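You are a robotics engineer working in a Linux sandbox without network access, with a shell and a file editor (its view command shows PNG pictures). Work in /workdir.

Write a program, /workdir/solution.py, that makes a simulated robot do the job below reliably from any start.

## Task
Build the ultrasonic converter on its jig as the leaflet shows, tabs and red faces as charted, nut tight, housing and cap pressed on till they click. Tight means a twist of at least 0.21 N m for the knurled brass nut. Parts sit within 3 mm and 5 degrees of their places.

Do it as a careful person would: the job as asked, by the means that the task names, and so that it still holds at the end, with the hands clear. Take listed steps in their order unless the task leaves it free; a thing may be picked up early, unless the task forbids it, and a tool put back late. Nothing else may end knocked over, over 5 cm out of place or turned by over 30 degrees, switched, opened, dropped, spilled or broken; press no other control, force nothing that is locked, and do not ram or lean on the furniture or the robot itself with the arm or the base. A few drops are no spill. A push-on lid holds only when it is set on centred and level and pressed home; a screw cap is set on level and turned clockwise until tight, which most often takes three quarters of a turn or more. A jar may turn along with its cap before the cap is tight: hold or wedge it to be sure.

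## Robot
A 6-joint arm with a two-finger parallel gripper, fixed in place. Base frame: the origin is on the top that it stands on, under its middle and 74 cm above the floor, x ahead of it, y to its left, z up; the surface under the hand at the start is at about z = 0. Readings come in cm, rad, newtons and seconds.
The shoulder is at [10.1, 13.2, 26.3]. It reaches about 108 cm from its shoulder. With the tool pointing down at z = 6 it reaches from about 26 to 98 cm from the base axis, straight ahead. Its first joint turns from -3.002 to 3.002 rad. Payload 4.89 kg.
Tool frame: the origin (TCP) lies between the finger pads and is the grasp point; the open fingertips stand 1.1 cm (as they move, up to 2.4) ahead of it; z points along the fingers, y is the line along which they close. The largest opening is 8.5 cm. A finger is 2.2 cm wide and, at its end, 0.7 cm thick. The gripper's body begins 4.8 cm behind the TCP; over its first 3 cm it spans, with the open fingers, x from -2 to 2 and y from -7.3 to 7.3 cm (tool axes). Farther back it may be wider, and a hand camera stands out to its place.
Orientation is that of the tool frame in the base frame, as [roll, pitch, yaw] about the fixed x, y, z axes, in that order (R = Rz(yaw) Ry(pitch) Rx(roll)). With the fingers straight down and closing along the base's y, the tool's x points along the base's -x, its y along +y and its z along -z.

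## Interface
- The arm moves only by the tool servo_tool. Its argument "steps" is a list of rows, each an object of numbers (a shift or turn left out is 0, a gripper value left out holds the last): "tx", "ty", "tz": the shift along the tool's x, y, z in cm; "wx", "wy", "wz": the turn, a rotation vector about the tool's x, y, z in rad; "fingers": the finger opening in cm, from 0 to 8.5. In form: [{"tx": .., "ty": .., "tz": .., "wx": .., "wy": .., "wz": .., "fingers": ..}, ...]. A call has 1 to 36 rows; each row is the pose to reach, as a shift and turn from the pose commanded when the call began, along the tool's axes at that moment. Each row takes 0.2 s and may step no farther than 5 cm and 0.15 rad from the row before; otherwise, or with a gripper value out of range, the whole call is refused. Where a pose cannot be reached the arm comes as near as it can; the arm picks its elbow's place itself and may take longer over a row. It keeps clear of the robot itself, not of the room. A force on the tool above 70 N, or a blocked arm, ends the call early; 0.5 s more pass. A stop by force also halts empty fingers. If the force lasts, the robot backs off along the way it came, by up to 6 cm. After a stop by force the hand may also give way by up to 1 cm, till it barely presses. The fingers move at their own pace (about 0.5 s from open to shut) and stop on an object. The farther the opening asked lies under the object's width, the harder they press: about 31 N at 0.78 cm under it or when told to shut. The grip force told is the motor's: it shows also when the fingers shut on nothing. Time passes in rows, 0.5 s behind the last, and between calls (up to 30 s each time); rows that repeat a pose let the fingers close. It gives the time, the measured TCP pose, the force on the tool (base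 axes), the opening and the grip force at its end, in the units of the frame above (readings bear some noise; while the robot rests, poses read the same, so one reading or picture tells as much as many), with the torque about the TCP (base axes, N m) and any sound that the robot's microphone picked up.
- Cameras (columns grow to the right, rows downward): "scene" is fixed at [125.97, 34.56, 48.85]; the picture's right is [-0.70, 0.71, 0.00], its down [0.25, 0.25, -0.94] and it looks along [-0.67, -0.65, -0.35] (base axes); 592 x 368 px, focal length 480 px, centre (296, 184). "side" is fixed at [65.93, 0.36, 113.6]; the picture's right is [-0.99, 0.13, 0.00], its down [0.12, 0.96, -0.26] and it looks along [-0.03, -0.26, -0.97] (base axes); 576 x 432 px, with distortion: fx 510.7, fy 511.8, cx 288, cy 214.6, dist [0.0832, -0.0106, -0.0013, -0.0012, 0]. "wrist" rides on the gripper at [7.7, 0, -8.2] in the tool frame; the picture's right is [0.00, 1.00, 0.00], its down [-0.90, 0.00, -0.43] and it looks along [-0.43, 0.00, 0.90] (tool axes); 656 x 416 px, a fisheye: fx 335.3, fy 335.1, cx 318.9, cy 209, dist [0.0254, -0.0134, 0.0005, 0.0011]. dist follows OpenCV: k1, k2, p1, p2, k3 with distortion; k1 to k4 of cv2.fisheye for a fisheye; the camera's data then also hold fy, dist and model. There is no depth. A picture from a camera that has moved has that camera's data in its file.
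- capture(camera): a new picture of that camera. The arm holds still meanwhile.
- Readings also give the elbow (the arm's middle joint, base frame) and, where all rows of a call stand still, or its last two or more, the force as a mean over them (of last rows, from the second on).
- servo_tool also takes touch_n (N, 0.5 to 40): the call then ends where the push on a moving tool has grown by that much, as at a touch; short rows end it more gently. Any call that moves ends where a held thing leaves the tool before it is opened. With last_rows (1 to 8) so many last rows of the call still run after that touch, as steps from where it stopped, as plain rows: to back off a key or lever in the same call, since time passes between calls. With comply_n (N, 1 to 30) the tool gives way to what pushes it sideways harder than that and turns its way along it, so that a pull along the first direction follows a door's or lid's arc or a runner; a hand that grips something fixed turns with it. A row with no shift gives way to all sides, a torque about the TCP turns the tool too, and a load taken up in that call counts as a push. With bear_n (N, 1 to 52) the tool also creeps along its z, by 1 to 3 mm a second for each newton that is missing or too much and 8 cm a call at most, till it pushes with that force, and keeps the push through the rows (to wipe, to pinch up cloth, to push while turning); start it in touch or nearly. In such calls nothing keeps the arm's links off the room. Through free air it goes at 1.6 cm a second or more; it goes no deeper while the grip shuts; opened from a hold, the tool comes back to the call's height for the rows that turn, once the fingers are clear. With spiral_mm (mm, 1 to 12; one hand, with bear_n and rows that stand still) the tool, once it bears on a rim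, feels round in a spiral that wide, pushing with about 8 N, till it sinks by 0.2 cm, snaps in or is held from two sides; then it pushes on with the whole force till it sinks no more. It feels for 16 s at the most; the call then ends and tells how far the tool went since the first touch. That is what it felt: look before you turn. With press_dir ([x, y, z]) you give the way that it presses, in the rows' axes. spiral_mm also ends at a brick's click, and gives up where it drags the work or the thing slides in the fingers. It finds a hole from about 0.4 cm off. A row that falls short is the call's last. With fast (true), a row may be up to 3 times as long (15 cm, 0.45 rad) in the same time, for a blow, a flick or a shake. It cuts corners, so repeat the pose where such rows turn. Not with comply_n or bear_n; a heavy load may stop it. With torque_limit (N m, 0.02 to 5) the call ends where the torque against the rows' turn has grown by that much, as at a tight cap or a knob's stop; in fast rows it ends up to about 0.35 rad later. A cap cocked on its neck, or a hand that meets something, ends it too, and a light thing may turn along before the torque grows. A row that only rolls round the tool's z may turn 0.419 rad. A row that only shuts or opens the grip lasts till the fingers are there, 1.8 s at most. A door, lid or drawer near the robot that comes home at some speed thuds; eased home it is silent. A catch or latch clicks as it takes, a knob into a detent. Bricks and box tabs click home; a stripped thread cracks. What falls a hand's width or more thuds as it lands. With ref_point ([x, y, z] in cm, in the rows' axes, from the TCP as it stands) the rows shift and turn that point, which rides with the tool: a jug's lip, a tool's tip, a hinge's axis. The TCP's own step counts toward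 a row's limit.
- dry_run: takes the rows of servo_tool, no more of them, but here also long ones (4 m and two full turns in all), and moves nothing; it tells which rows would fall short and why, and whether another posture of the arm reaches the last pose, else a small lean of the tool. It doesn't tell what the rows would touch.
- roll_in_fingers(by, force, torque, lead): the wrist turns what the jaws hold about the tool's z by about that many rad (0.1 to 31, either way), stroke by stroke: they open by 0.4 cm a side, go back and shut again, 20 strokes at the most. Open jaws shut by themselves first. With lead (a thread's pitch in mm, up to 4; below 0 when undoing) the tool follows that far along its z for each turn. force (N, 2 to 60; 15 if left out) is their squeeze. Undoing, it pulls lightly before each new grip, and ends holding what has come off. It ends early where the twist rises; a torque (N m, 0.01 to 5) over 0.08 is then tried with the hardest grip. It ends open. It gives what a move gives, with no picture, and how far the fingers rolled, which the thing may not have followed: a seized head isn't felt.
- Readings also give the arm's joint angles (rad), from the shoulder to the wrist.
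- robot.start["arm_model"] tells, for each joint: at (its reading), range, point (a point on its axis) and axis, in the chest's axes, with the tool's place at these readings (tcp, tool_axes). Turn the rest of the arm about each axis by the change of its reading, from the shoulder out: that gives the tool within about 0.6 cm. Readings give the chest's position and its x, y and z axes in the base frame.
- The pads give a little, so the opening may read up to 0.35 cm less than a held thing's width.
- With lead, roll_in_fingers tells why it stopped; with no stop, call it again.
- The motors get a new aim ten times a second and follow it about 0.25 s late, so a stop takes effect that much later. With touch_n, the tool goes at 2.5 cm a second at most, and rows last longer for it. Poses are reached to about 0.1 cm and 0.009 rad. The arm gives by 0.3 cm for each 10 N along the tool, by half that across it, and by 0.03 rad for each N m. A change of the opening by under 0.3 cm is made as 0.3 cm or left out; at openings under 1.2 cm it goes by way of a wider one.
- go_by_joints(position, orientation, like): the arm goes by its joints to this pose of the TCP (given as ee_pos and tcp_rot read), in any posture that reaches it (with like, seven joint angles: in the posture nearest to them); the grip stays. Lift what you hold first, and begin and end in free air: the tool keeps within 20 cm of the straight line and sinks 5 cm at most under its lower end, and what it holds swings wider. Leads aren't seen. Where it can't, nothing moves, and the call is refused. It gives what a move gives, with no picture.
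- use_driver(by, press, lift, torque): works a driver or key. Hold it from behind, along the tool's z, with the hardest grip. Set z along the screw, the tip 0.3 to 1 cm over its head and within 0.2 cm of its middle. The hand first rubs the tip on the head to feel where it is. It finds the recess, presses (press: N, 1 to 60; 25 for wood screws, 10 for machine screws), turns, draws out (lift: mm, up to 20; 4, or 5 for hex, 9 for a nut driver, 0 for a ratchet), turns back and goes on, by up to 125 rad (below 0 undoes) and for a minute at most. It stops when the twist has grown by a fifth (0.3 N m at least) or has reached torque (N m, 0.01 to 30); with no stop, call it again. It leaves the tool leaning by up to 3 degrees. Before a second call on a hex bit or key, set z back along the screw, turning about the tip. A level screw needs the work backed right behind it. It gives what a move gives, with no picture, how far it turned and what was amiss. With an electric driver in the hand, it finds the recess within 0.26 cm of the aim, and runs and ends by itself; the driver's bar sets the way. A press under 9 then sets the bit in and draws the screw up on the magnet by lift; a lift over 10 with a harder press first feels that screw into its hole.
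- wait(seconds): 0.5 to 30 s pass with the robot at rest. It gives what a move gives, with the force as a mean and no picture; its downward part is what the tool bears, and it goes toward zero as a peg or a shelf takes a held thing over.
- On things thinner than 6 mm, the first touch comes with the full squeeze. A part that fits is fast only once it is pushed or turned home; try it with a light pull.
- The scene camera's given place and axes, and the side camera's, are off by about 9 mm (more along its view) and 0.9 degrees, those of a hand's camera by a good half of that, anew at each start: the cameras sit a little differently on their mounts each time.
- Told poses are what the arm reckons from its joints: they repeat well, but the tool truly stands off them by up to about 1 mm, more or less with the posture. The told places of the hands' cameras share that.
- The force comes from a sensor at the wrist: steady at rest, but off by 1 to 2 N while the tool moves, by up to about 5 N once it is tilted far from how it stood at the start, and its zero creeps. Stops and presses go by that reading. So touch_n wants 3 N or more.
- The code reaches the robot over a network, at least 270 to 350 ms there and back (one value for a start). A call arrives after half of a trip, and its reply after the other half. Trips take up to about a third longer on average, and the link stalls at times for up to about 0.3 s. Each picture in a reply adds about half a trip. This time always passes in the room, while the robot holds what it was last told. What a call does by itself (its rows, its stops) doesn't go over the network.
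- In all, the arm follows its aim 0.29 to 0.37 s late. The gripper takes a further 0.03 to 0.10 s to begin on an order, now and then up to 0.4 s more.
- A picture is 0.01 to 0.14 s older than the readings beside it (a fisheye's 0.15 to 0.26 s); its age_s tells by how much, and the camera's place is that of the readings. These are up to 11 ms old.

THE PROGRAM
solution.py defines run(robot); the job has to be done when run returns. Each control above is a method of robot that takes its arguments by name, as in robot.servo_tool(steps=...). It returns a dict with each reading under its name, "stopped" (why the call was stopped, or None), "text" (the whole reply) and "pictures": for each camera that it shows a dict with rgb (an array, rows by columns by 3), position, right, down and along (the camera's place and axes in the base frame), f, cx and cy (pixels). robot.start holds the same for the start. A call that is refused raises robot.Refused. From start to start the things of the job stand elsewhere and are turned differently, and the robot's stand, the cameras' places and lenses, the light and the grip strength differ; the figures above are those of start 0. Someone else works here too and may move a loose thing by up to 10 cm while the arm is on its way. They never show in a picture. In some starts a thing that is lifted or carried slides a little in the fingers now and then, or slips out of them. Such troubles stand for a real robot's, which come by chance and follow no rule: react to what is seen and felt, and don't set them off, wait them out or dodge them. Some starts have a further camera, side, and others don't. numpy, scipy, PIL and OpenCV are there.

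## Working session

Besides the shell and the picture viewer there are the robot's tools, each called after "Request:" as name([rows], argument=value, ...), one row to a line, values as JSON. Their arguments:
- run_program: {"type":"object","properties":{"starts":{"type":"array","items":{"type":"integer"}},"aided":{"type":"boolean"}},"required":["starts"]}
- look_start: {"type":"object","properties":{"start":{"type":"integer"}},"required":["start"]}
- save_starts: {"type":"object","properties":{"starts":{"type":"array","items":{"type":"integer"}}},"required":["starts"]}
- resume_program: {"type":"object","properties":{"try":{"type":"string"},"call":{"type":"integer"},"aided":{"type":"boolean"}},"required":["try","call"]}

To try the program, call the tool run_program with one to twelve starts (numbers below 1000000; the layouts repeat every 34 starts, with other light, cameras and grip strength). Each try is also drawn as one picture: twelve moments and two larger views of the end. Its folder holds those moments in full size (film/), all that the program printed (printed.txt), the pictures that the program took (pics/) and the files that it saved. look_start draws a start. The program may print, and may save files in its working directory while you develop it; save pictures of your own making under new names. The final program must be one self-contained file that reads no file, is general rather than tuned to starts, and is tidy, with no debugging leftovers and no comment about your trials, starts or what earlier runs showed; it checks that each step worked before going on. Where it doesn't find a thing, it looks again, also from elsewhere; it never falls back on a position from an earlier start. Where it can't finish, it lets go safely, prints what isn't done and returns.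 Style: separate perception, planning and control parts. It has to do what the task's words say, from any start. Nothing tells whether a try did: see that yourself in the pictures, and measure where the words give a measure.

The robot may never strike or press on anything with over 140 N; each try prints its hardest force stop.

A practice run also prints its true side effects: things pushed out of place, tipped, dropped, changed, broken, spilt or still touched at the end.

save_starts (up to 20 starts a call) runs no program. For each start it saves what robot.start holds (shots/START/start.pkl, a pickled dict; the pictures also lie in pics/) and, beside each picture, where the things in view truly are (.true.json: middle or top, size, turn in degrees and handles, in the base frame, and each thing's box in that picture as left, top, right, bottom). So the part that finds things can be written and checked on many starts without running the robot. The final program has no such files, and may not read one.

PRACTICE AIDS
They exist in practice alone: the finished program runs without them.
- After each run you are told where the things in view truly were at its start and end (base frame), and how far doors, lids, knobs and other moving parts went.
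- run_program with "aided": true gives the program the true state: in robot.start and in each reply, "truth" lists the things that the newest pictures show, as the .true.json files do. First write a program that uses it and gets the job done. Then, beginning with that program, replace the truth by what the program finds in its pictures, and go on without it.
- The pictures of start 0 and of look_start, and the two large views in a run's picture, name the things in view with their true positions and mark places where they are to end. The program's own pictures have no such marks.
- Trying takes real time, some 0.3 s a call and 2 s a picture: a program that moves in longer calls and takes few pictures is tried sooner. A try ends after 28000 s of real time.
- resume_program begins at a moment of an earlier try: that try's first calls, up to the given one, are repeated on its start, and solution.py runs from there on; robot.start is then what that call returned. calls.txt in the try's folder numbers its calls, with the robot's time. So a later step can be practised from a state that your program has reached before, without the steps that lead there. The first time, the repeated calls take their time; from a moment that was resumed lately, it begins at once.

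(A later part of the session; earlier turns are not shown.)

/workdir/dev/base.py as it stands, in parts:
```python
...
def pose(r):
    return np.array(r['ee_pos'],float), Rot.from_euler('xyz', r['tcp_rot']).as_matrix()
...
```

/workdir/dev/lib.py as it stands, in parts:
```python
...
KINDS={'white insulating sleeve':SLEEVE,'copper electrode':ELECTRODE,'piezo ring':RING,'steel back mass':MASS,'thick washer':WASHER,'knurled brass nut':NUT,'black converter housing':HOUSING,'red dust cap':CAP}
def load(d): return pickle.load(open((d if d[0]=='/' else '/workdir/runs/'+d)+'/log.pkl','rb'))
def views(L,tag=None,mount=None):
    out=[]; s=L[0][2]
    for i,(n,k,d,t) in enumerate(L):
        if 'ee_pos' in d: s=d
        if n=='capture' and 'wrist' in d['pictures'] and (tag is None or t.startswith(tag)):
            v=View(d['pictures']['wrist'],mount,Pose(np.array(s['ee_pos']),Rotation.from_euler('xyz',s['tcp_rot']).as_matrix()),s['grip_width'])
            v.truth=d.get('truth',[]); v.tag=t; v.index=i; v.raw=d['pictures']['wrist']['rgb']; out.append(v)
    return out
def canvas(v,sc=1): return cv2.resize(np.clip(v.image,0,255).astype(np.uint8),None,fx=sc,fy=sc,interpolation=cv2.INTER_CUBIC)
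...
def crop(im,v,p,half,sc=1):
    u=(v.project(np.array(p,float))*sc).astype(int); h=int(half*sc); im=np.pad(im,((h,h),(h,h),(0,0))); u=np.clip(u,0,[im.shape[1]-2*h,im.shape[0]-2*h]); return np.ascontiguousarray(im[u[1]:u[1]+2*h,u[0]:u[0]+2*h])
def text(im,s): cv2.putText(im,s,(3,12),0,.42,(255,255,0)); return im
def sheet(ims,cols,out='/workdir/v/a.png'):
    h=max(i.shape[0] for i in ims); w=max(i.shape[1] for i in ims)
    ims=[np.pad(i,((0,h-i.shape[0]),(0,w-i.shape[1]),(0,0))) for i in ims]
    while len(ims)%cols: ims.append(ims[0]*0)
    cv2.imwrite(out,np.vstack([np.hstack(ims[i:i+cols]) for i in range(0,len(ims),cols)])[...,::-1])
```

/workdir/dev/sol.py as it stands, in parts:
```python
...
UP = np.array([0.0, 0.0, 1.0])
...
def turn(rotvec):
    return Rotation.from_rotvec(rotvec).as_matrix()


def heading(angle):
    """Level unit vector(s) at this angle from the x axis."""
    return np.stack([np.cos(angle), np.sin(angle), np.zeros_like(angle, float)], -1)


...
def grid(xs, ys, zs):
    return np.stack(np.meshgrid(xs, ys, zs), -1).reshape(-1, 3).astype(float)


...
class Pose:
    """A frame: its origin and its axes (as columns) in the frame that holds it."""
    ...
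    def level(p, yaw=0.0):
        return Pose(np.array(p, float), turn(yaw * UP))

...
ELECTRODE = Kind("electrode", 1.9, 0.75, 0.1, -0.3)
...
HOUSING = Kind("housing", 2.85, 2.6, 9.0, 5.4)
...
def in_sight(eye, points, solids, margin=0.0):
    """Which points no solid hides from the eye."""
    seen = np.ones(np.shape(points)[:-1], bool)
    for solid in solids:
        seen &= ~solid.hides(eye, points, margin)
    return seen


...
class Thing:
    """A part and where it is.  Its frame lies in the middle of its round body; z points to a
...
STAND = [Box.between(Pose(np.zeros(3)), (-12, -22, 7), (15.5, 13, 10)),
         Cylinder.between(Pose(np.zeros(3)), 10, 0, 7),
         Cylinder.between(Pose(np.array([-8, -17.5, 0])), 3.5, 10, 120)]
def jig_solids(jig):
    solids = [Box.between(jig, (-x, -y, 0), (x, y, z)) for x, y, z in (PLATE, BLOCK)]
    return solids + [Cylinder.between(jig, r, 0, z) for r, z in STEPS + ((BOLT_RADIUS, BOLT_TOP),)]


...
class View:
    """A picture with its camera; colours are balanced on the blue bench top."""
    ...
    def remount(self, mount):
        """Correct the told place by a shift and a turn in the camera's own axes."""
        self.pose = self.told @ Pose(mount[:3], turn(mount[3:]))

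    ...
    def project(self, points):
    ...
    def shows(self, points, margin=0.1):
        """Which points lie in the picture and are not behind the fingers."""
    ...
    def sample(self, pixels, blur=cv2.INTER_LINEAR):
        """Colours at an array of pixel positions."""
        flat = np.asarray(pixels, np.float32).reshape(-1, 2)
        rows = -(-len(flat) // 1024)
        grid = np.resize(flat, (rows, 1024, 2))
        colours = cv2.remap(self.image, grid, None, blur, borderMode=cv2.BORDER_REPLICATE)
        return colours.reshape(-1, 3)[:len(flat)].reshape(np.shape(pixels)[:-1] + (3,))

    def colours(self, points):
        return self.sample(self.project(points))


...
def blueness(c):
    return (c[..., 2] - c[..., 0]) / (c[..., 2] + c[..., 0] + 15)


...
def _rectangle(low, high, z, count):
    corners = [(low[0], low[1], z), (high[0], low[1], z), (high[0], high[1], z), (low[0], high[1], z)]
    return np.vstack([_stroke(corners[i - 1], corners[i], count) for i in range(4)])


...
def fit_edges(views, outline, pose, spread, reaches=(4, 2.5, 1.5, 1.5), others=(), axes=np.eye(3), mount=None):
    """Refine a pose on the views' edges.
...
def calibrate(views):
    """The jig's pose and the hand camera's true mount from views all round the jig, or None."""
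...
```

View /workdir/v/a.png

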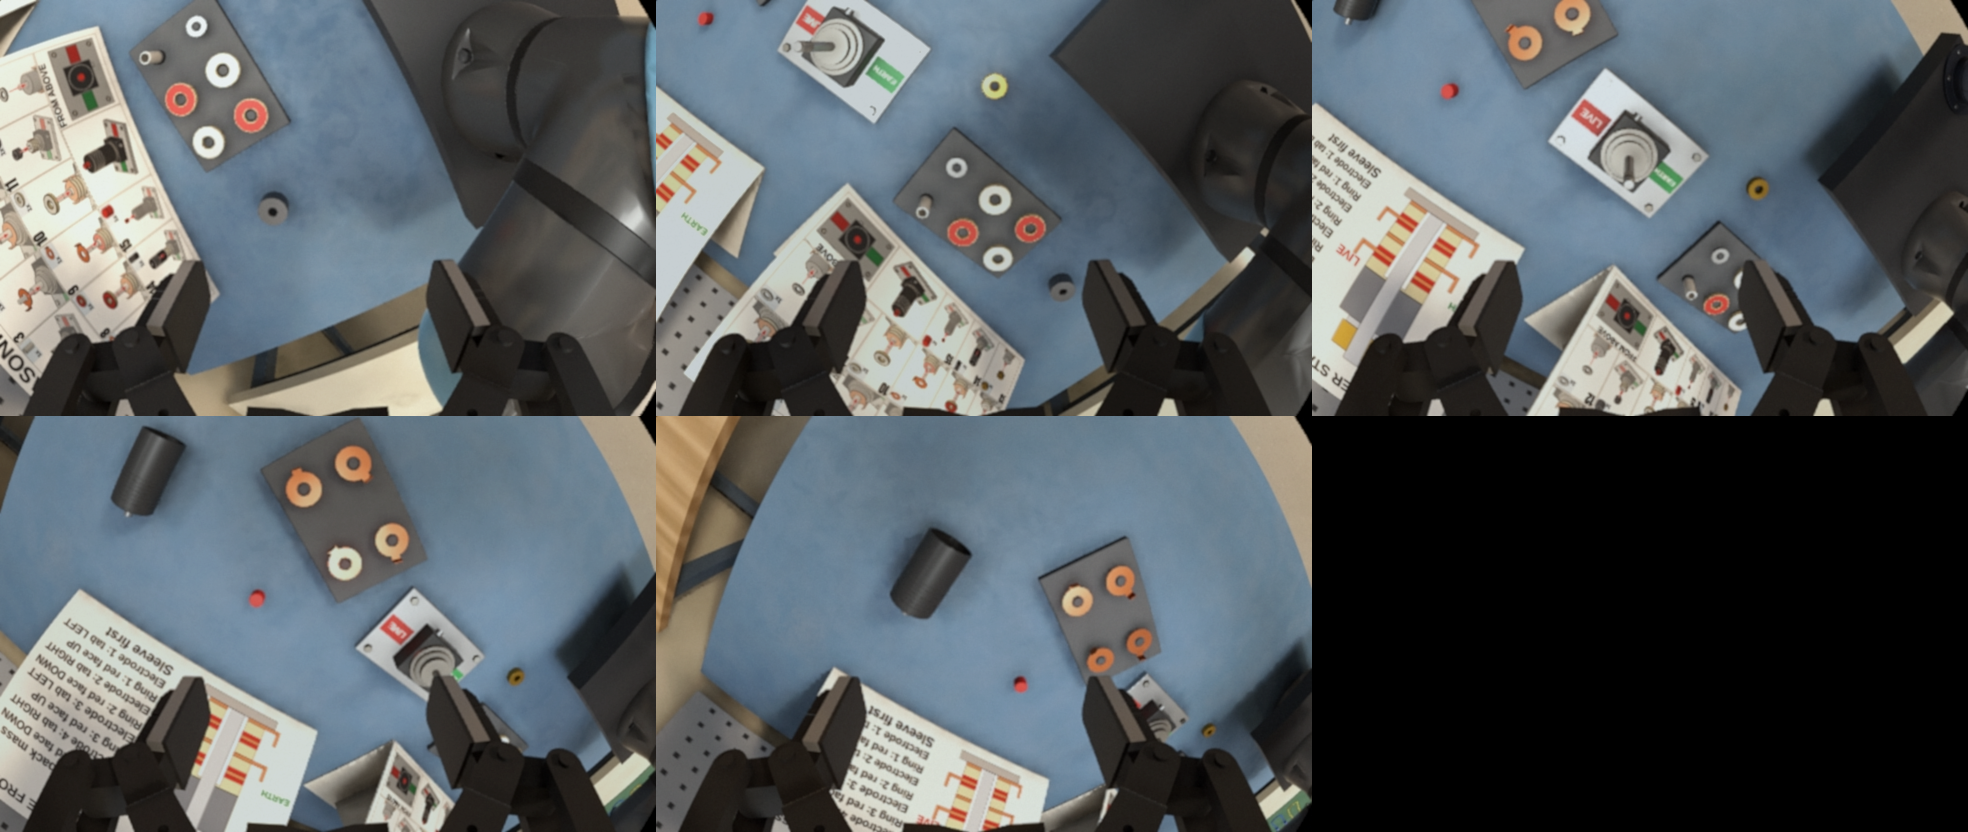

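```bash
cd /workdir/dev; rm data13.pkl; cat >> lib.py <<'E'

def cached(s):
    fn='/workdir/dev/cache/%s.pkl'%s
    name='013_start%d'%s if isinstance(s,int) else s
    L=load(name); V=views(L)
    if not os.path.exists(fn):
        os.makedirs('/workdir/dev/cache',exist_ok=True)
        f=calibrate([v for v in V if v.tag=='jig'][-5:]); pickle.dump((f.pose.p,f.pose.R,f.mount),open(fn,'wb'))
    p,R,m=pickle.load(open(fn,'rb'))
    for v in V: v.remount(m)
    T={}
    for v in V:
        for x in v.truth: T[(x['name'],tuple(x['centre']))]=x
    return Pose(p,R),V,list(T.values())
STARTS=[0,1,3,4,5,6,7,8,9,10,11]
E
cat > c1.py <<'E'
from lib import *
ims=[]
for s in STARTS:
    J,V,T=cached(s); row=[]
    for name in ['white insulating sleeve','copper electrode','piezo ring','steel back mass','thick washer','knurled brass nut','red dust cap','black converter housing']:
        C=[v for v in V if v.tag=='close '+name]
        if not C: row.append(np.zeros((200,200,3),np.uint8)); continue
        v=C[0]; x=min([x for x in v.truth if x['name']==name],key=lambda x:np.linalg.norm(v.project(np.array(x['centre']))-[319,145]))
        if 'housing' in name: row.append(crop(canvas(v,1),v,x['centre'],100,1))
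        else: row.append(crop(canvas(v,2),v,x['centre'],50,2))
    ims+=row
sheet(ims[:48],8); sheet(ims[48:],8,'/workdir/v/b.png')
for x in T: print(x)
E
python3 c1.py
```

```text
{'name': 'white insulating sleeve', 'centre': [76.4, 25.4, 3.5], 'size': [1.4, 1.4, 2.9], 'yaw': -112.0, 'tilt': 0, 'foot_top_z': [2.0, 4.9]}
{'name': 'copper electrode', 'centre': [45.7, 0.9, 2.6], 'size': [4.3, 3.8, 1.2], 'yaw': 39.0, 'tilt': 0, 'foot_top_z': [2.0, 3.2]}
{'name': 'piezo ring', 'centre': [75.3, 38.8, 2.3], 'size': [3.8, 3.8, 0.6], 'yaw': -112.0, 'tilt': 0, 'foot_top_z': [2.0, 2.7]}
{'name': 'copper electrode', 'centre': [50.1, -3.2, 2.6], 'size': [4.3, 3.8, 1.2], 'yaw': -117.0, 'tilt': 0, 'foot_top_z': [2.0, 3.2]}
{'name': 'piezo ring', 'centre': [80.9, 36.6, 2.3], 'size': [3.8, 3.8, 0.6], 'yaw': -112.0, 'tilt': 180, 'foot_top_z': [2.0, 2.7]}
{'name': 'copper electrode', 'centre': [39.6, -6.5, 2.6], 'size': [4.3, 3.8, 1.2], 'yaw': 66.0, 'tilt': 0, 'foot_top_z': [2.0, 3.2]}
{'name': 'piezo ring', 'centre': [78.7, 31.0, 2.3], 'size': [3.8, 3.8, 0.6], 'yaw': -112.0, 'tilt': 0, 'foot_top_z': [2.0, 2.7]}
{'name': 'copper electrode', 'centre': [44.0, -10.7, 2.6], 'size': [4.3, 3.8, 1.2], 'yaw': -137.0, 'tilt': 0, 'foot_top_z': [2.0, 3.2]}
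{'name': 'piezo ring', 'centre': [73.1, 33.3, 2.3], 'size': [3.8, 3.8, 0.6], 'yaw': -112.0, 'tilt': 180, 'foot_top_z': [2.0, 2.7]}
{'name': 'steel back mass', 'centre': [72.8, 14.0, 1.1], 'size': [3.8, 3.8, 2.2], 'yaw': -48.0, 'tilt': 0, 'foot_top_z': [0.0, 2.2]}
{'name': 'thick washer', 'centre': [70.9, 27.7, 2.1], 'size': [2.4, 2.4, 0.2], 'yaw': -112.0, 'tilt': 0, 'foot_top_z': [2.0, 2.3]}
{'name': 'knurled brass nut', 'centre': [52.5, 34.6, 0.6], 'size': [2.8, 2.8, 1.2], 'yaw': -100.0, 'tilt': 0, 'foot_top_z': [0.0, 1.2]}
{'name': 'black converter housing', 'centre': [34.4, -20.2, 2.9], 'size': [5.7, 5.7, 10.3], 'yaw': -162.0, 'tilt': 90, 'foot_top_z': [0.0, 5.7]}
{'name': 'red dust cap', 'centre': [29.1, 9.3, 0.8], 'size': [1.8, 1.8, 1.6], 'yaw': 117.0, 'tilt': 0, 'foot_top_z': [0.0, 1.6]}
{'name': 'electrode board', 'centre': [44.9, -4.9, 1.2], 'size': [18.4, 12.4, 2.3], 'yaw': -129.0, 'tilt': 0, 'foot_top_z': [0.0, 2.3]}
{'name': 'ring board', 'centre': [75.9, 32.1, 1.2], 'size': [18.4, 12.4, 2.3], 'yaw': -112.0, 'tilt': 0, 'foot_top_z': [0.0, 2.3]}
{'name': 'stack chart', 'centre': [57.6, -24.9, 13.3], 'size': [42.0, 19.3, 26.5], 'yaw': -134.0, 'tilt': 0, 'foot_top_z': [0.0, 26.5]}
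{'name': 'leaflet', 'centre': [94.4, 10.0, 13.3], 'size': [42.0, 19.3, 26.5], 'yaw': -137.0, 'tilt': 0, 'foot_top_z': [0.0, 26.5]}
```

View /workdir/v/a.png

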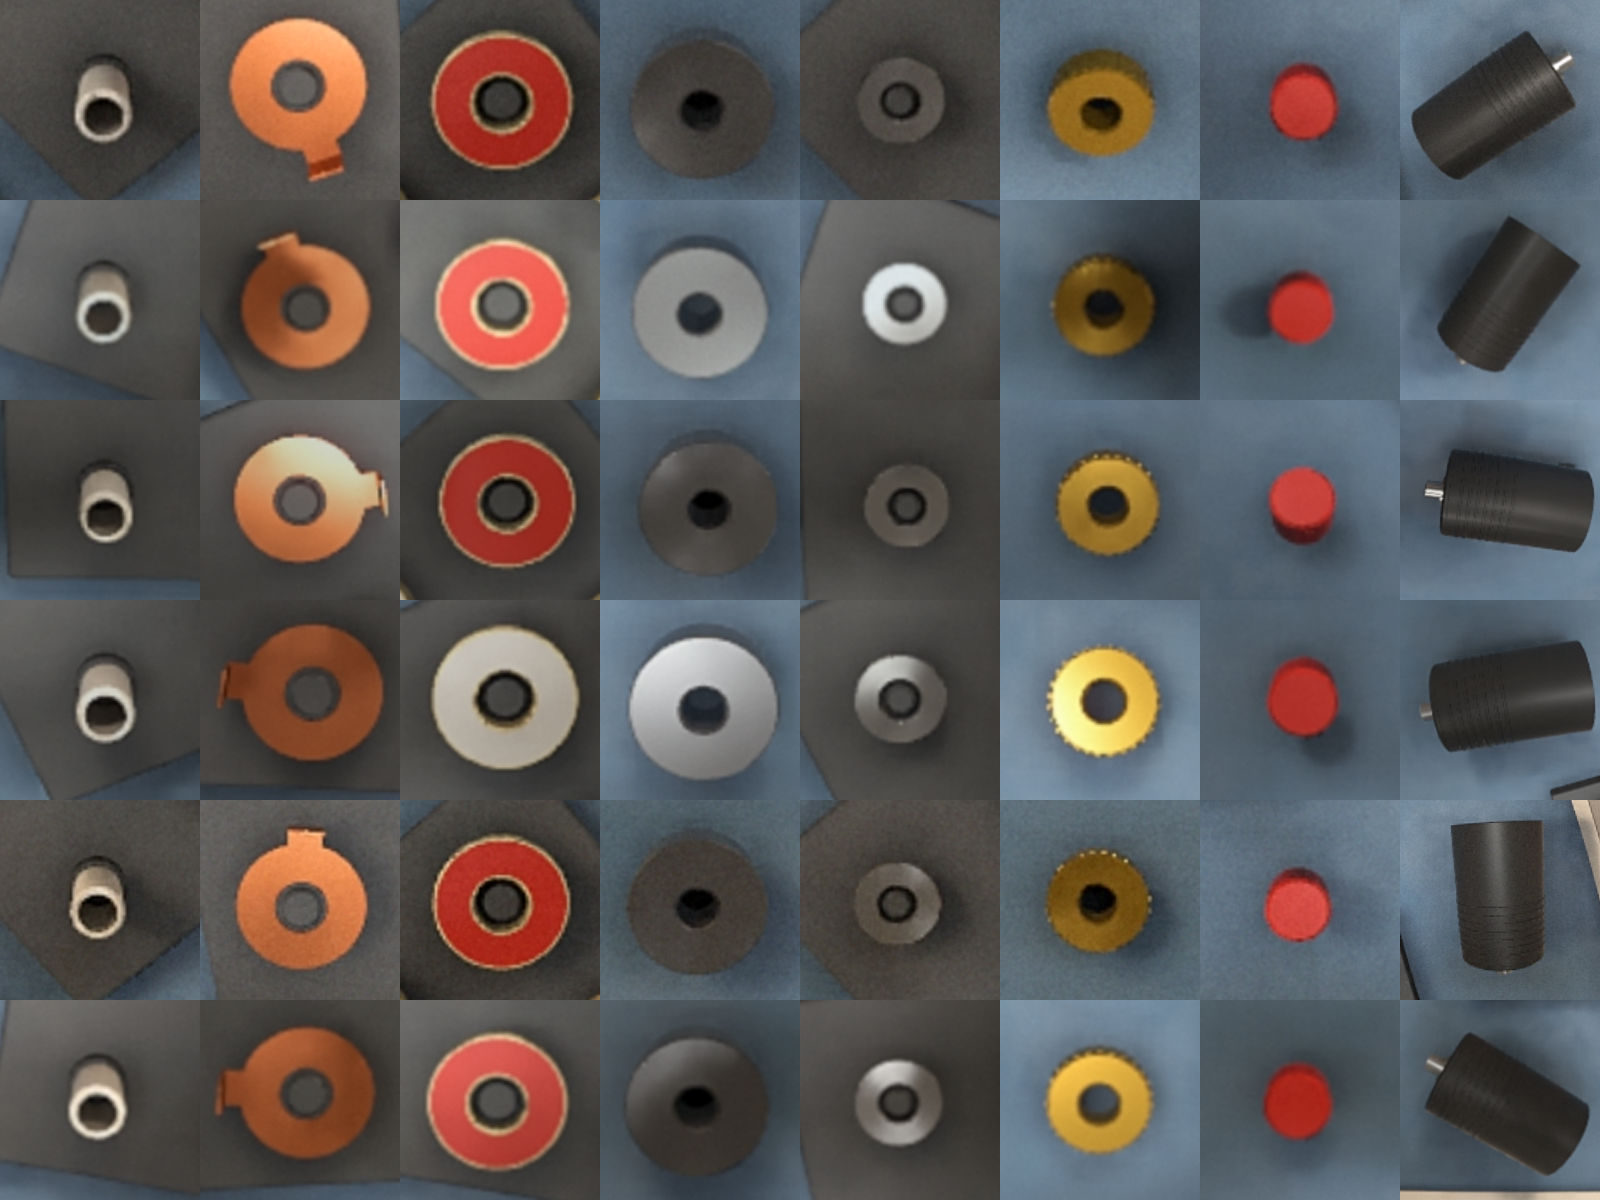

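View /workdir/v/b.png

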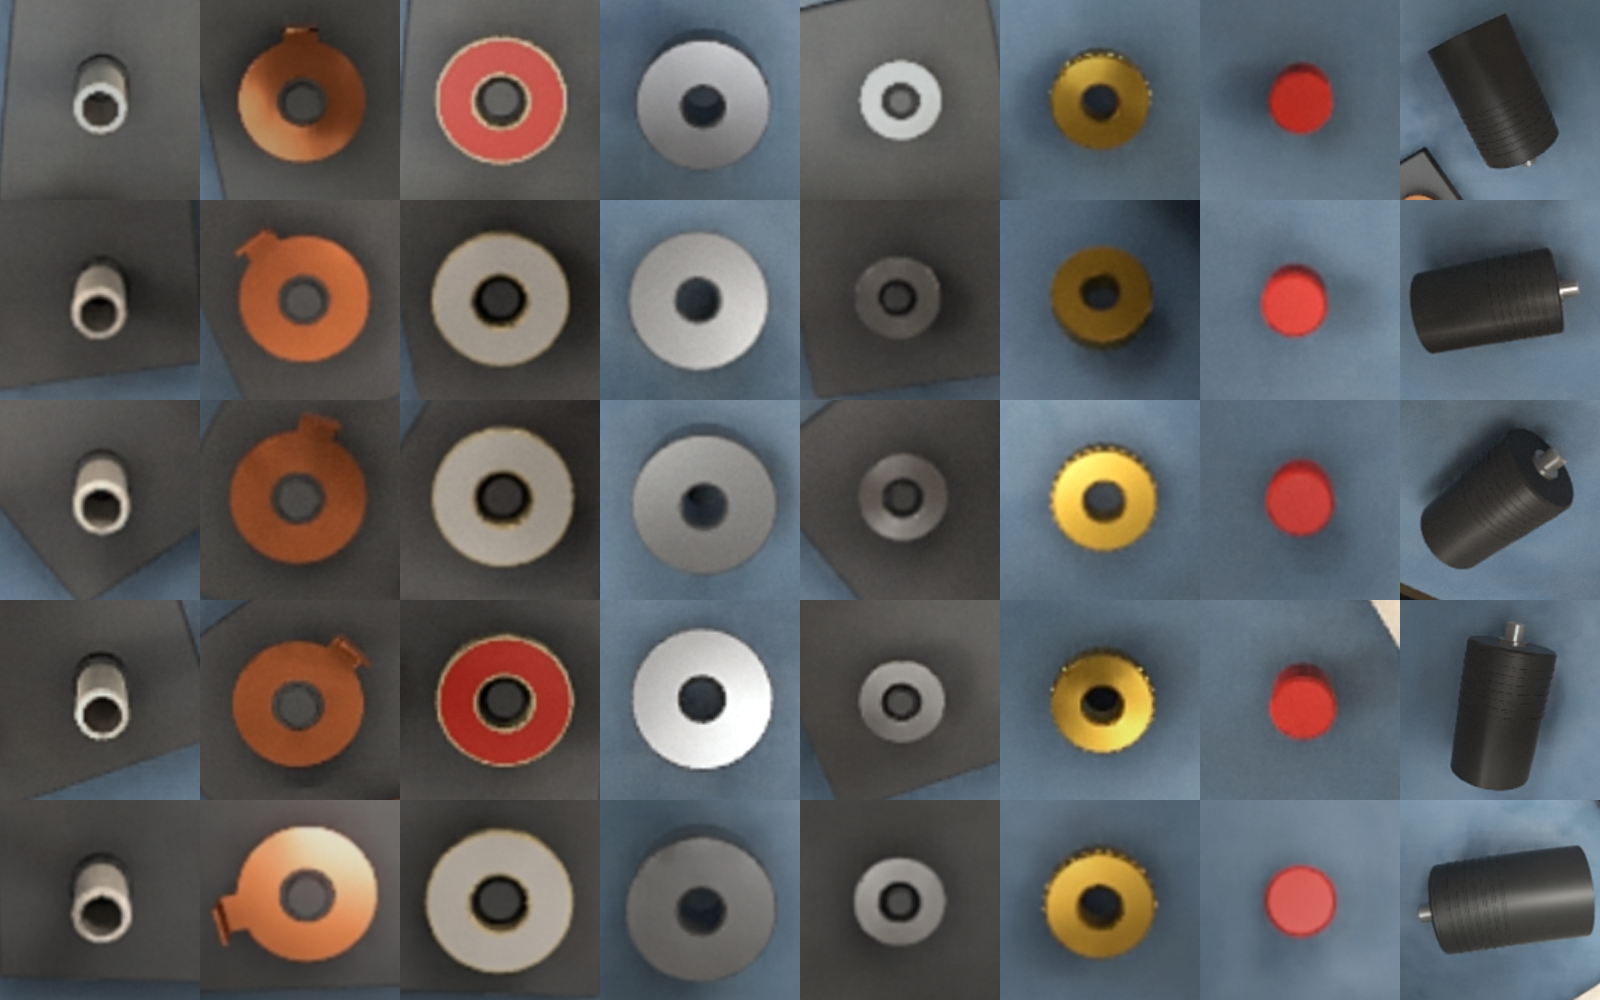

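```bash
cd /workdir/dev; cat > c2.py <<'E'
from lib import *
rs=np.arange(0,2.5,0.02); an=np.linspace(0,2*np.pi,90,endpoint=False)
prof={}
for s in STARTS:
    J,V,T=cached(s)
    for name,K in KINDS.items():
        if K is HOUSING: continue
        for v in [v for v in V if v.tag=='close '+name]:
            x=min([x for x in v.truth if x['name']==name],key=lambda x:np.linalg.norm(v.project(np.array(x['centre']))-[319,145]))
            c=np.array(x['centre']); top=x['foot_top_z'][0]+K.height
            if K is ELECTRODE: c=c-0.25*heading(np.radians(x['yaw']))
            c[2]=top
            out=lambda eye: np.vstack([_c(K.radius,0,40)]+([_c(K.bore,0,20)] if K.bore else []))
            import sol; _c=sol._circle
            f=fit_edges([v],out,Pose(c),(1,1,1e-3,1e-3,1e-3,1e-3),(3,2,1.5,1.5))
            col=v.sample(v.project(f.pose.p+rs[:,None,None]*heading(an)[None]),cv2.INTER_CUBIC)
            g=np.linalg.norm(np.gradient(col,axis=0),axis=-1)/(col.mean(-1)+60)
            prof.setdefault((K.name,x['tilt']),[]).append((np.median(g,1),f.pose.p-c,f.support))
for k,p in prof.items():
    g=np.mean([a[0] for a in p],0); pk=[i for i in range(1,len(g)-1) if g[i]>g[i-1] and g[i]>=g[i+1] and g[i]>0.15*g.max()]
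    print(k,[(round(rs[i]+0.02*0.5*(g[i-1]-g[i+1])/(g[i-1]-2*g[i]+g[i+1]),3),round(float(g[i]),3)) for i in pk],'err',np.abs([a[1][:2] for a in p]).max(0),np.std([a[1][:2] for a in p],0))
L=pickle.load(open('/workdir/runs/008_start0/log.pkl','rb')); print([r['tag'] for r in L])
for r in ('010','012'):
    L=pickle.load(open('/workdir/runs/%s_start0/log.pkl'%r,'rb')); print([r['tag'] for r in L])
E
python3 c2.py | sed 's/np.float64//g'
```

```text
('sleeve', 0) [((0.475), 0.27), ((0.725), 0.182)] err [0.17 0.12] [0.08 0.07]
('electrode', 0) [((0.508), 0.043), ((0.756), 0.099), ((1.907), 0.11)] err [0.17 0.16] [0.1  0.08]
('piezo ring', 0) [((0.469), 0.066), ((0.56), 0.099), ((0.72), 0.221), ((0.885), 0.104), ((1.783), 0.109), ((1.924), 0.168)] err [0.13 0.12] [0.07 0.07]
('piezo ring', 180) [((0.472), 0.075), ((0.568), 0.106), ((0.723), 0.221), ((1.916), 0.184)] err [0.1  0.13] [0.07 0.08]
('back mass', 0) [((0.59), 0.116), ((1.859), 0.065)] err [0.13 0.14] [0.08 0.07]
('washer', 0) [((0.386), 0.088), ((0.53), 0.186), ((1.205), 0.111)] err [0.13 0.14] [0.08 0.08]
('nut', 0) [((0.548), 0.141), ((1.383), 0.083)] err [0.16 0.13] [0.08 0.07]
('cap', 0) [((0.894), 0.091)] err [0.17 0.17] [0.11 0.09]
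['e3_look', 'e3_held', 'e3_above', 'e3_in', 'e3_done', 'r3_look', 'r3_held', 'r3_above', 'r3_in', 'r3_done', 'e4_look', 'e4_held', 'e4_above', 'e4_in', 'e4_done', 'r4_look', 'r4_held', 'r4_above', 'r4_in', 'r4_done', 'mass_look', 'mass_held', 'mass_above', 'mass_in', 'mass_done', 'washer_look', 'washer_held', 'washer_above', 'washer_in', 'washer_done', 'nut_look', 'nut_held', 'nut_overpark', 'nut_parked']
['sleeve_look', 'sleeve_held', 'sleeve_above', 'sleeve_in', 'sleeve_done', 'e1_look', 'e1_held', 'e1_above', 'e1_in', 'e1_done', 'r1_look', 'r1_held', 'r1_above', 'r1_in', 'r1_done', 'e2_look', 'e2_held', 'e2_above', 'e2_in', 'e2_done', 'r2_look', 'r2_held', 'r2_above', 'r2_in', 'r2_done', 'e3_look', 'e3_held', 'e3_above', 'e3_in', 'e3_done', 'r3_look', 'r3_held', 'r3_above', 'r3_in', 'r3_done', 'e4_look', 'e4_held', 'e4_above', 'e4_in', 'e4_done', 'r4_look', 'r4_held', 'r4_above', 'r4_in', 'r4_done', 'mass_look', 'mass_held', 'mass_above', 'mass_in', 'mass_done', 'washer_look', 'washer_held', 'washer_above', 'washer_in', 'washer_done', 'nut_look', 'nut_held', 'nut_overpark', 'nut_parked', 'nut_look', 'nut_held', 'nut_above', 'nut_on', 'roll0', 'roll1', 'roll2', 'roll3']
['s', 'h0', 'h2', 'housing_look', 'housing_held', 'housing_overpark', 'housing_parked', 'housing_look', 'housing_held', 'housing_above', 'above', 'touch', 'press', 'press', 'press', 'press', 'hdone', 'cap_look', 'cap_held', 'cap_above', 'above', 'touch', 'press', 'press', 'press', 'press', 'cdone', 'scene']
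```

```bash
cd /workdir/dev; cat >> lib.py <<'E'
M0=np.array([0.02,-0.21,0.44,-0.011,0.006,-0.002])
def old(run):
    out=[]
    for r in pickle.load(open('/workdir/runs/%s_start0/log.pkl'%run,'rb')):
        if 'wrist' not in r['pictures']: continue
        s=r['state']; v=View(r['pictures']['wrist'],M0,Pose(np.array(s['ee_pos']),Rotation.from_euler('xyz',s['tcp_rot']).as_matrix()),s['grip_width']); v.tag=r['tag']; v.truth=r.get('truth',[]); out.append(v)
    return out
E
cat > c3.py <<'E'
from lib import *
V=old('010')+old('012'); ims=[]
for t in ['sleeve_above','e1_above','r1_above','r2_above','e4_above','mass_above','washer_above','nut_above','housing_above','cap_above','r3_done','e4_done','r4_look','washer_look','e4_look','washer_done','roll3','hdone','cdone','housing_parked']:
    v=[v for v in V if v.tag==t][-1]; im=canvas(v,1)[60:360,140:500]; ims.append(text(np.ascontiguousarray(im),t))
sheet(ims,5)
E
python3 c3.py
```

```text
(no output)
```

View /workdir/v/a.png

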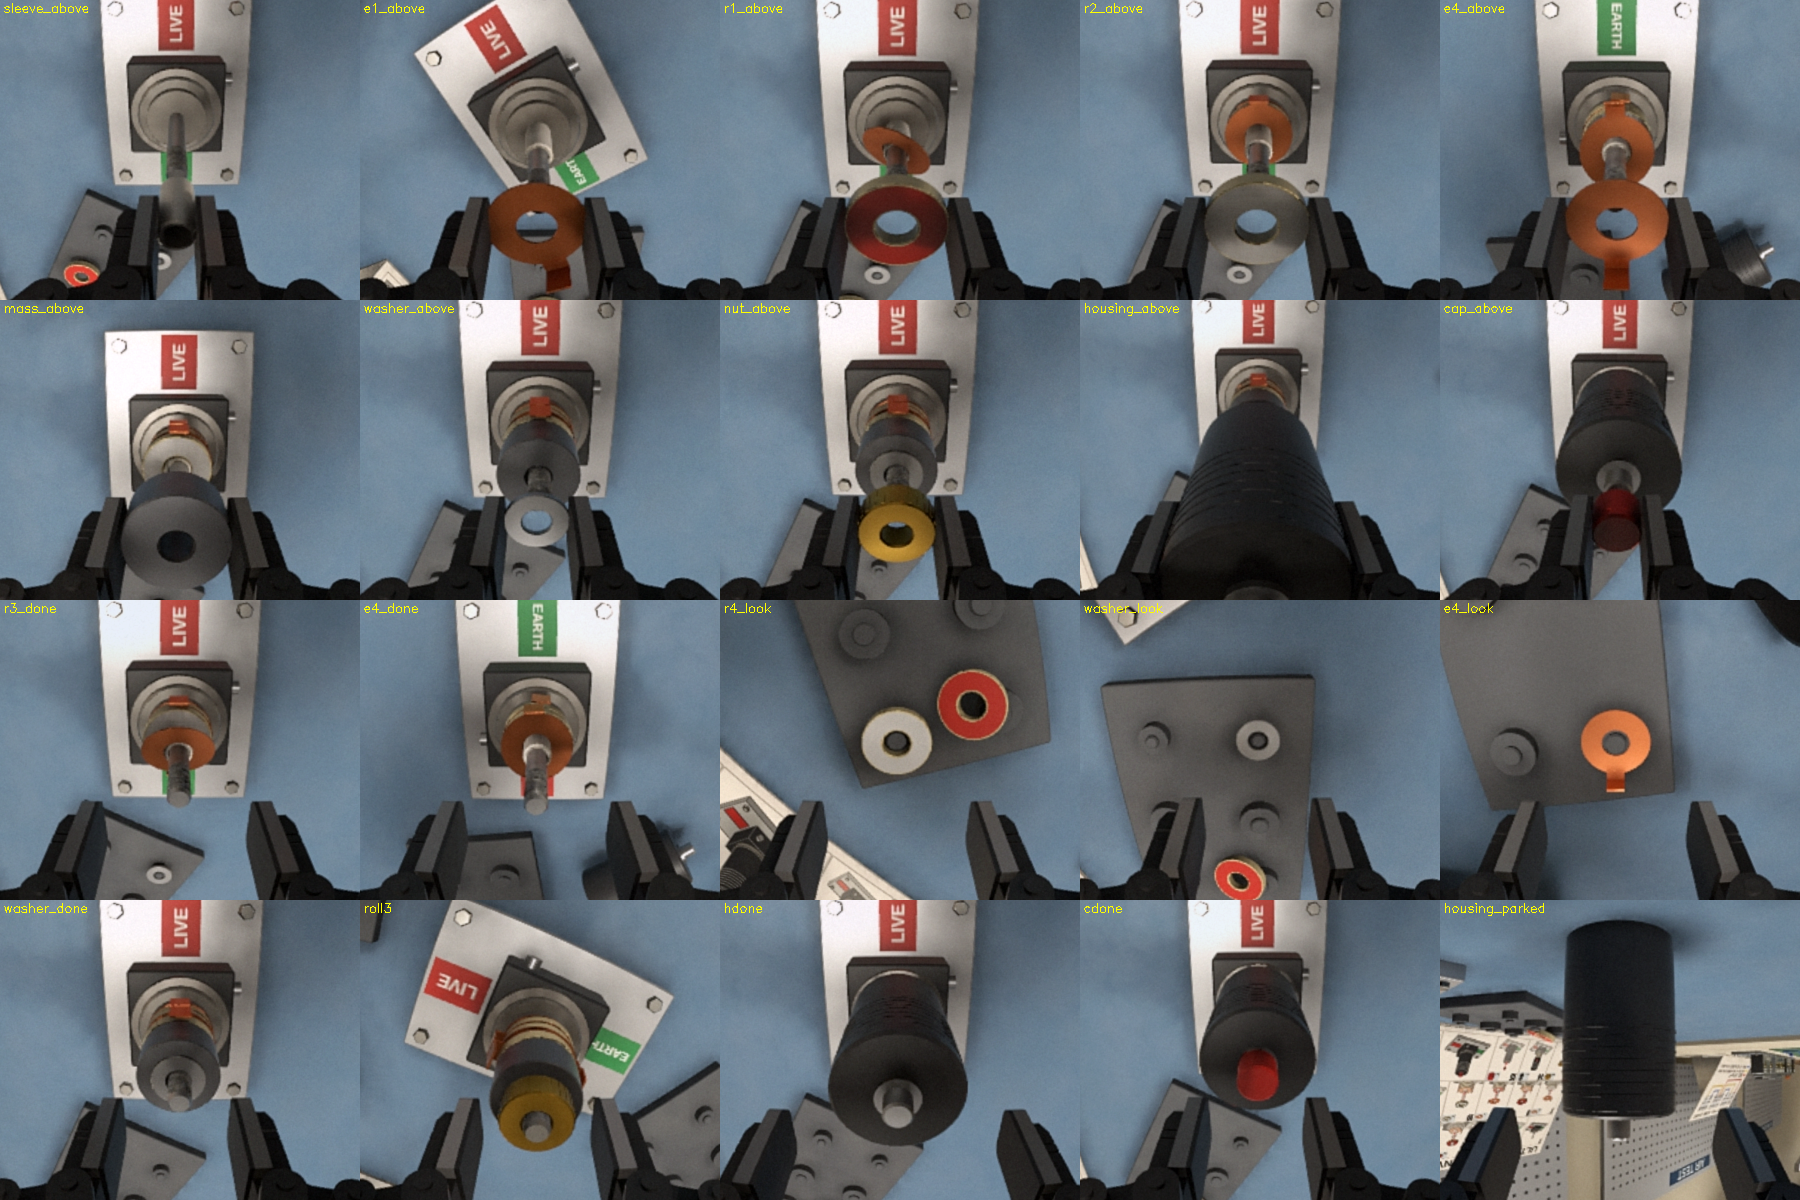

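```bash
cd /workdir/dev; cat >> lib.py <<'E'
def true_thing(x):
    K=KINDS[x['name']]; c=np.array(x['centre'],float); yaw=np.radians(x['yaw'])
    if K is HOUSING and x['tilt']==90:
        a=heading(yaw); return Thing(K,Pose(np.r_[(c-0.65*a)[:2],2.85],np.stack([-UP,np.cross(a,-UP),a],1)))
    if K is ELECTRODE: c=c-0.25*heading(yaw)
    c[2]=x['foot_top_z'][0]+K.height/2
    return Thing(K,Pose(c,turn(yaw*UP)@turn([np.radians(x['tilt']),0,0])))
E
cat > c4.py <<'E'
from lib import *
import sol
S={}
an=np.linspace(0,2*np.pi,12,endpoint=False); H=[];hs=[]
for s in STARTS:
    J,V,T=cached(s)
    for v in V:
        for x in v.truth:
            if x['name'] in KINDS:
                t=true_thing(x); K=t.kind
                P=t.pose.p+UP*K.height/2+heading(an)*(K.radius+K.bore)/2 if K is not HOUSING else t.pose.out(grid([-2.85],[0],np.linspace(-4,4,9)))
                if v.shows(P,0.5).all() and in_sight(v.pose.p,P,STAND+jig_solids(J),.3).all() and np.linalg.norm(v.pose.p-t.pose.p)<48: S.setdefault((K.name,x['tilt']),[]).append(np.median(v.colours(P),0))
            if 'board' in x['name']:
                B=Pose.level([*x['centre'][:2],0],np.radians(x['yaw'])); P=B.out(grid([-8.5,0,8.5],[-5.5,0,5.5],1))
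                if v.shows(P,0.5).all(): S.setdefault('board',[]).append(np.median(v.colours(P),0))
    for x in T:
        if 'board' in x['name']:
            B=Pose.level([*x['centre'][:2],1.0],np.radians(x['yaw']))
            f=fit_edges([v for v in V if v.shows(B.p)],lambda e:sol._rectangle((-9.2,-6.2),(9.2,6.2),0,14),B,(1,1,1,.001,.001,.1),(3,2,1.5,1.5)); H.append(f.pose.p[2])
for k,c in S.items():
    c=np.array(c); r,g,b=c.T; q=[0,2,10,50,90,98,100]
    print(k,len(c),'\n  max',np.percentile(c.max(1),q).round(),'blue',np.percentile(blueness(c),q),'\n  hue',np.percentile((g-b)/np.maximum(r-b,1),q),'sat',np.percentile(np.ptp(c,axis=1)/(c.max(1)+15),q))
print(np.array(H))
J,V,T=cached(3); v=[v for v in V if 'housing' in v.tag][0]; ims=[crop(canvas(v,4),v,[x for x in T if 'housing' in x['name']][0]['centre'],100,4)]
J,V,T=cached(9); v=[v for v in V if 'housing' in v.tag][0]; ims+=[crop(canvas(v,4),v,[x for x in T if 'housing' in x['name']][0]['centre'],100,4)]
sheet(ims,2)
E
python3 c4.py
```

```text
('electrode', 0) 310 
  max [103. 125. 144. 185. 231. 256. 277.] blue [-0.54 -0.53 -0.5  -0.47 -0.32 -0.03  0.  ] 
  hue [0.32 0.32 0.33 0.35 0.45 1.29 2.94] sat [0.02 0.08 0.47 0.62 0.64 0.66 0.67]
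('housing', 90) 36 
  max [44. 50. 58. 64. 79. 88. 93.] blue [-0.05 -0.05 -0.05 -0.03 -0.01 -0.    0.01] 
  hue [-2.3  -0.61  0.37  0.57  0.84  1.17  1.3 ] sat [0.01 0.02 0.03 0.06 0.08 0.09 0.09]
('cap', 0) 68 
  max [170. 173. 186. 212. 230. 239. 245.] blue [-0.67 -0.64 -0.6  -0.52 -0.44 -0.39 -0.32] 
  hue [0.05 0.05 0.05 0.06 0.07 0.08 0.08] sat [0.47 0.54 0.59 0.66 0.72 0.75 0.77]
('sleeve', 0) 125 
  max [ 85.  97. 129. 171. 206. 229. 270.] blue [-0.1  -0.08 -0.06 -0.04 -0.01  0.01  0.03] 
  hue [-10.56  -1.23   0.47   0.64   0.91   2.1    4.3 ] sat [0.01 0.01 0.03 0.07 0.11 0.14 0.18]
('piezo ring', 0) 203 
  max [104. 145. 167. 201. 225. 244. 264.] blue [-0.67 -0.63 -0.58 -0.53 -0.45 -0.4  -0.36] 
  hue [0.06 0.06 0.06 0.07 0.08 0.1  0.13] sat [0.51 0.55 0.6  0.67 0.71 0.74 0.76]
('piezo ring', 180) 201 
  max [138. 162. 174. 211. 239. 253. 275.] blue [-0.1  -0.07 -0.06 -0.04 -0.01  0.01  0.02] 
  hue [-1.05  0.37  0.49  0.6   1.56  6.37  9.58] sat [0.01 0.02 0.03 0.07 0.1  0.12 0.18]
('washer', 0) 124 
  max [ 82.  87. 102. 180. 241. 259. 266.] blue [-0.1  -0.06 -0.05 -0.02  0.    0.02  0.05] 
  hue [-6.88 -5.71 -0.17  0.56  1.79  3.4   4.06] sat [0.01 0.01 0.01 0.04 0.09 0.11 0.16]
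board 83 
  max [ 74.  76.  84.  96. 104. 108. 110.] blue [-0.13 -0.11 -0.04 -0.02 -0.   -0.   -0.  ] 
  hue [-0.04  0.06  0.12  0.55  0.9   1.22  1.49] sat [0.   0.01 0.01 0.03 0.08 0.18 0.21]
('back mass', 0) 64 
  max [ 56.  66.  85. 105. 154. 196. 219.] blue [-0.09 -0.08 -0.04 -0.02 -0.    0.01  0.17] 
  hue [-19.92  -2.58  -0.18   0.44   0.64   1.14   1.42] sat [0.   0.   0.01 0.04 0.07 0.15 0.28]
('nut', 0) 62 
  max [ 81.  83. 115. 155. 198. 227. 248.] blue [-0.64 -0.61 -0.56 -0.53 -0.44 -0.19 -0.01] 
  hue [0.63 0.63 0.64 0.67 0.73 1.08 2.61] sat [0.03 0.33 0.58 0.66 0.68 0.72 0.73]
[1.09 1.08 1.1  1.14 1.04 1.08 1.08 1.12 1.05 1.12 1.03 1.06 1.07 1.11 1.01 0.94 1.1  1.05 1.1  1.04 1.13 1.1 ]
```

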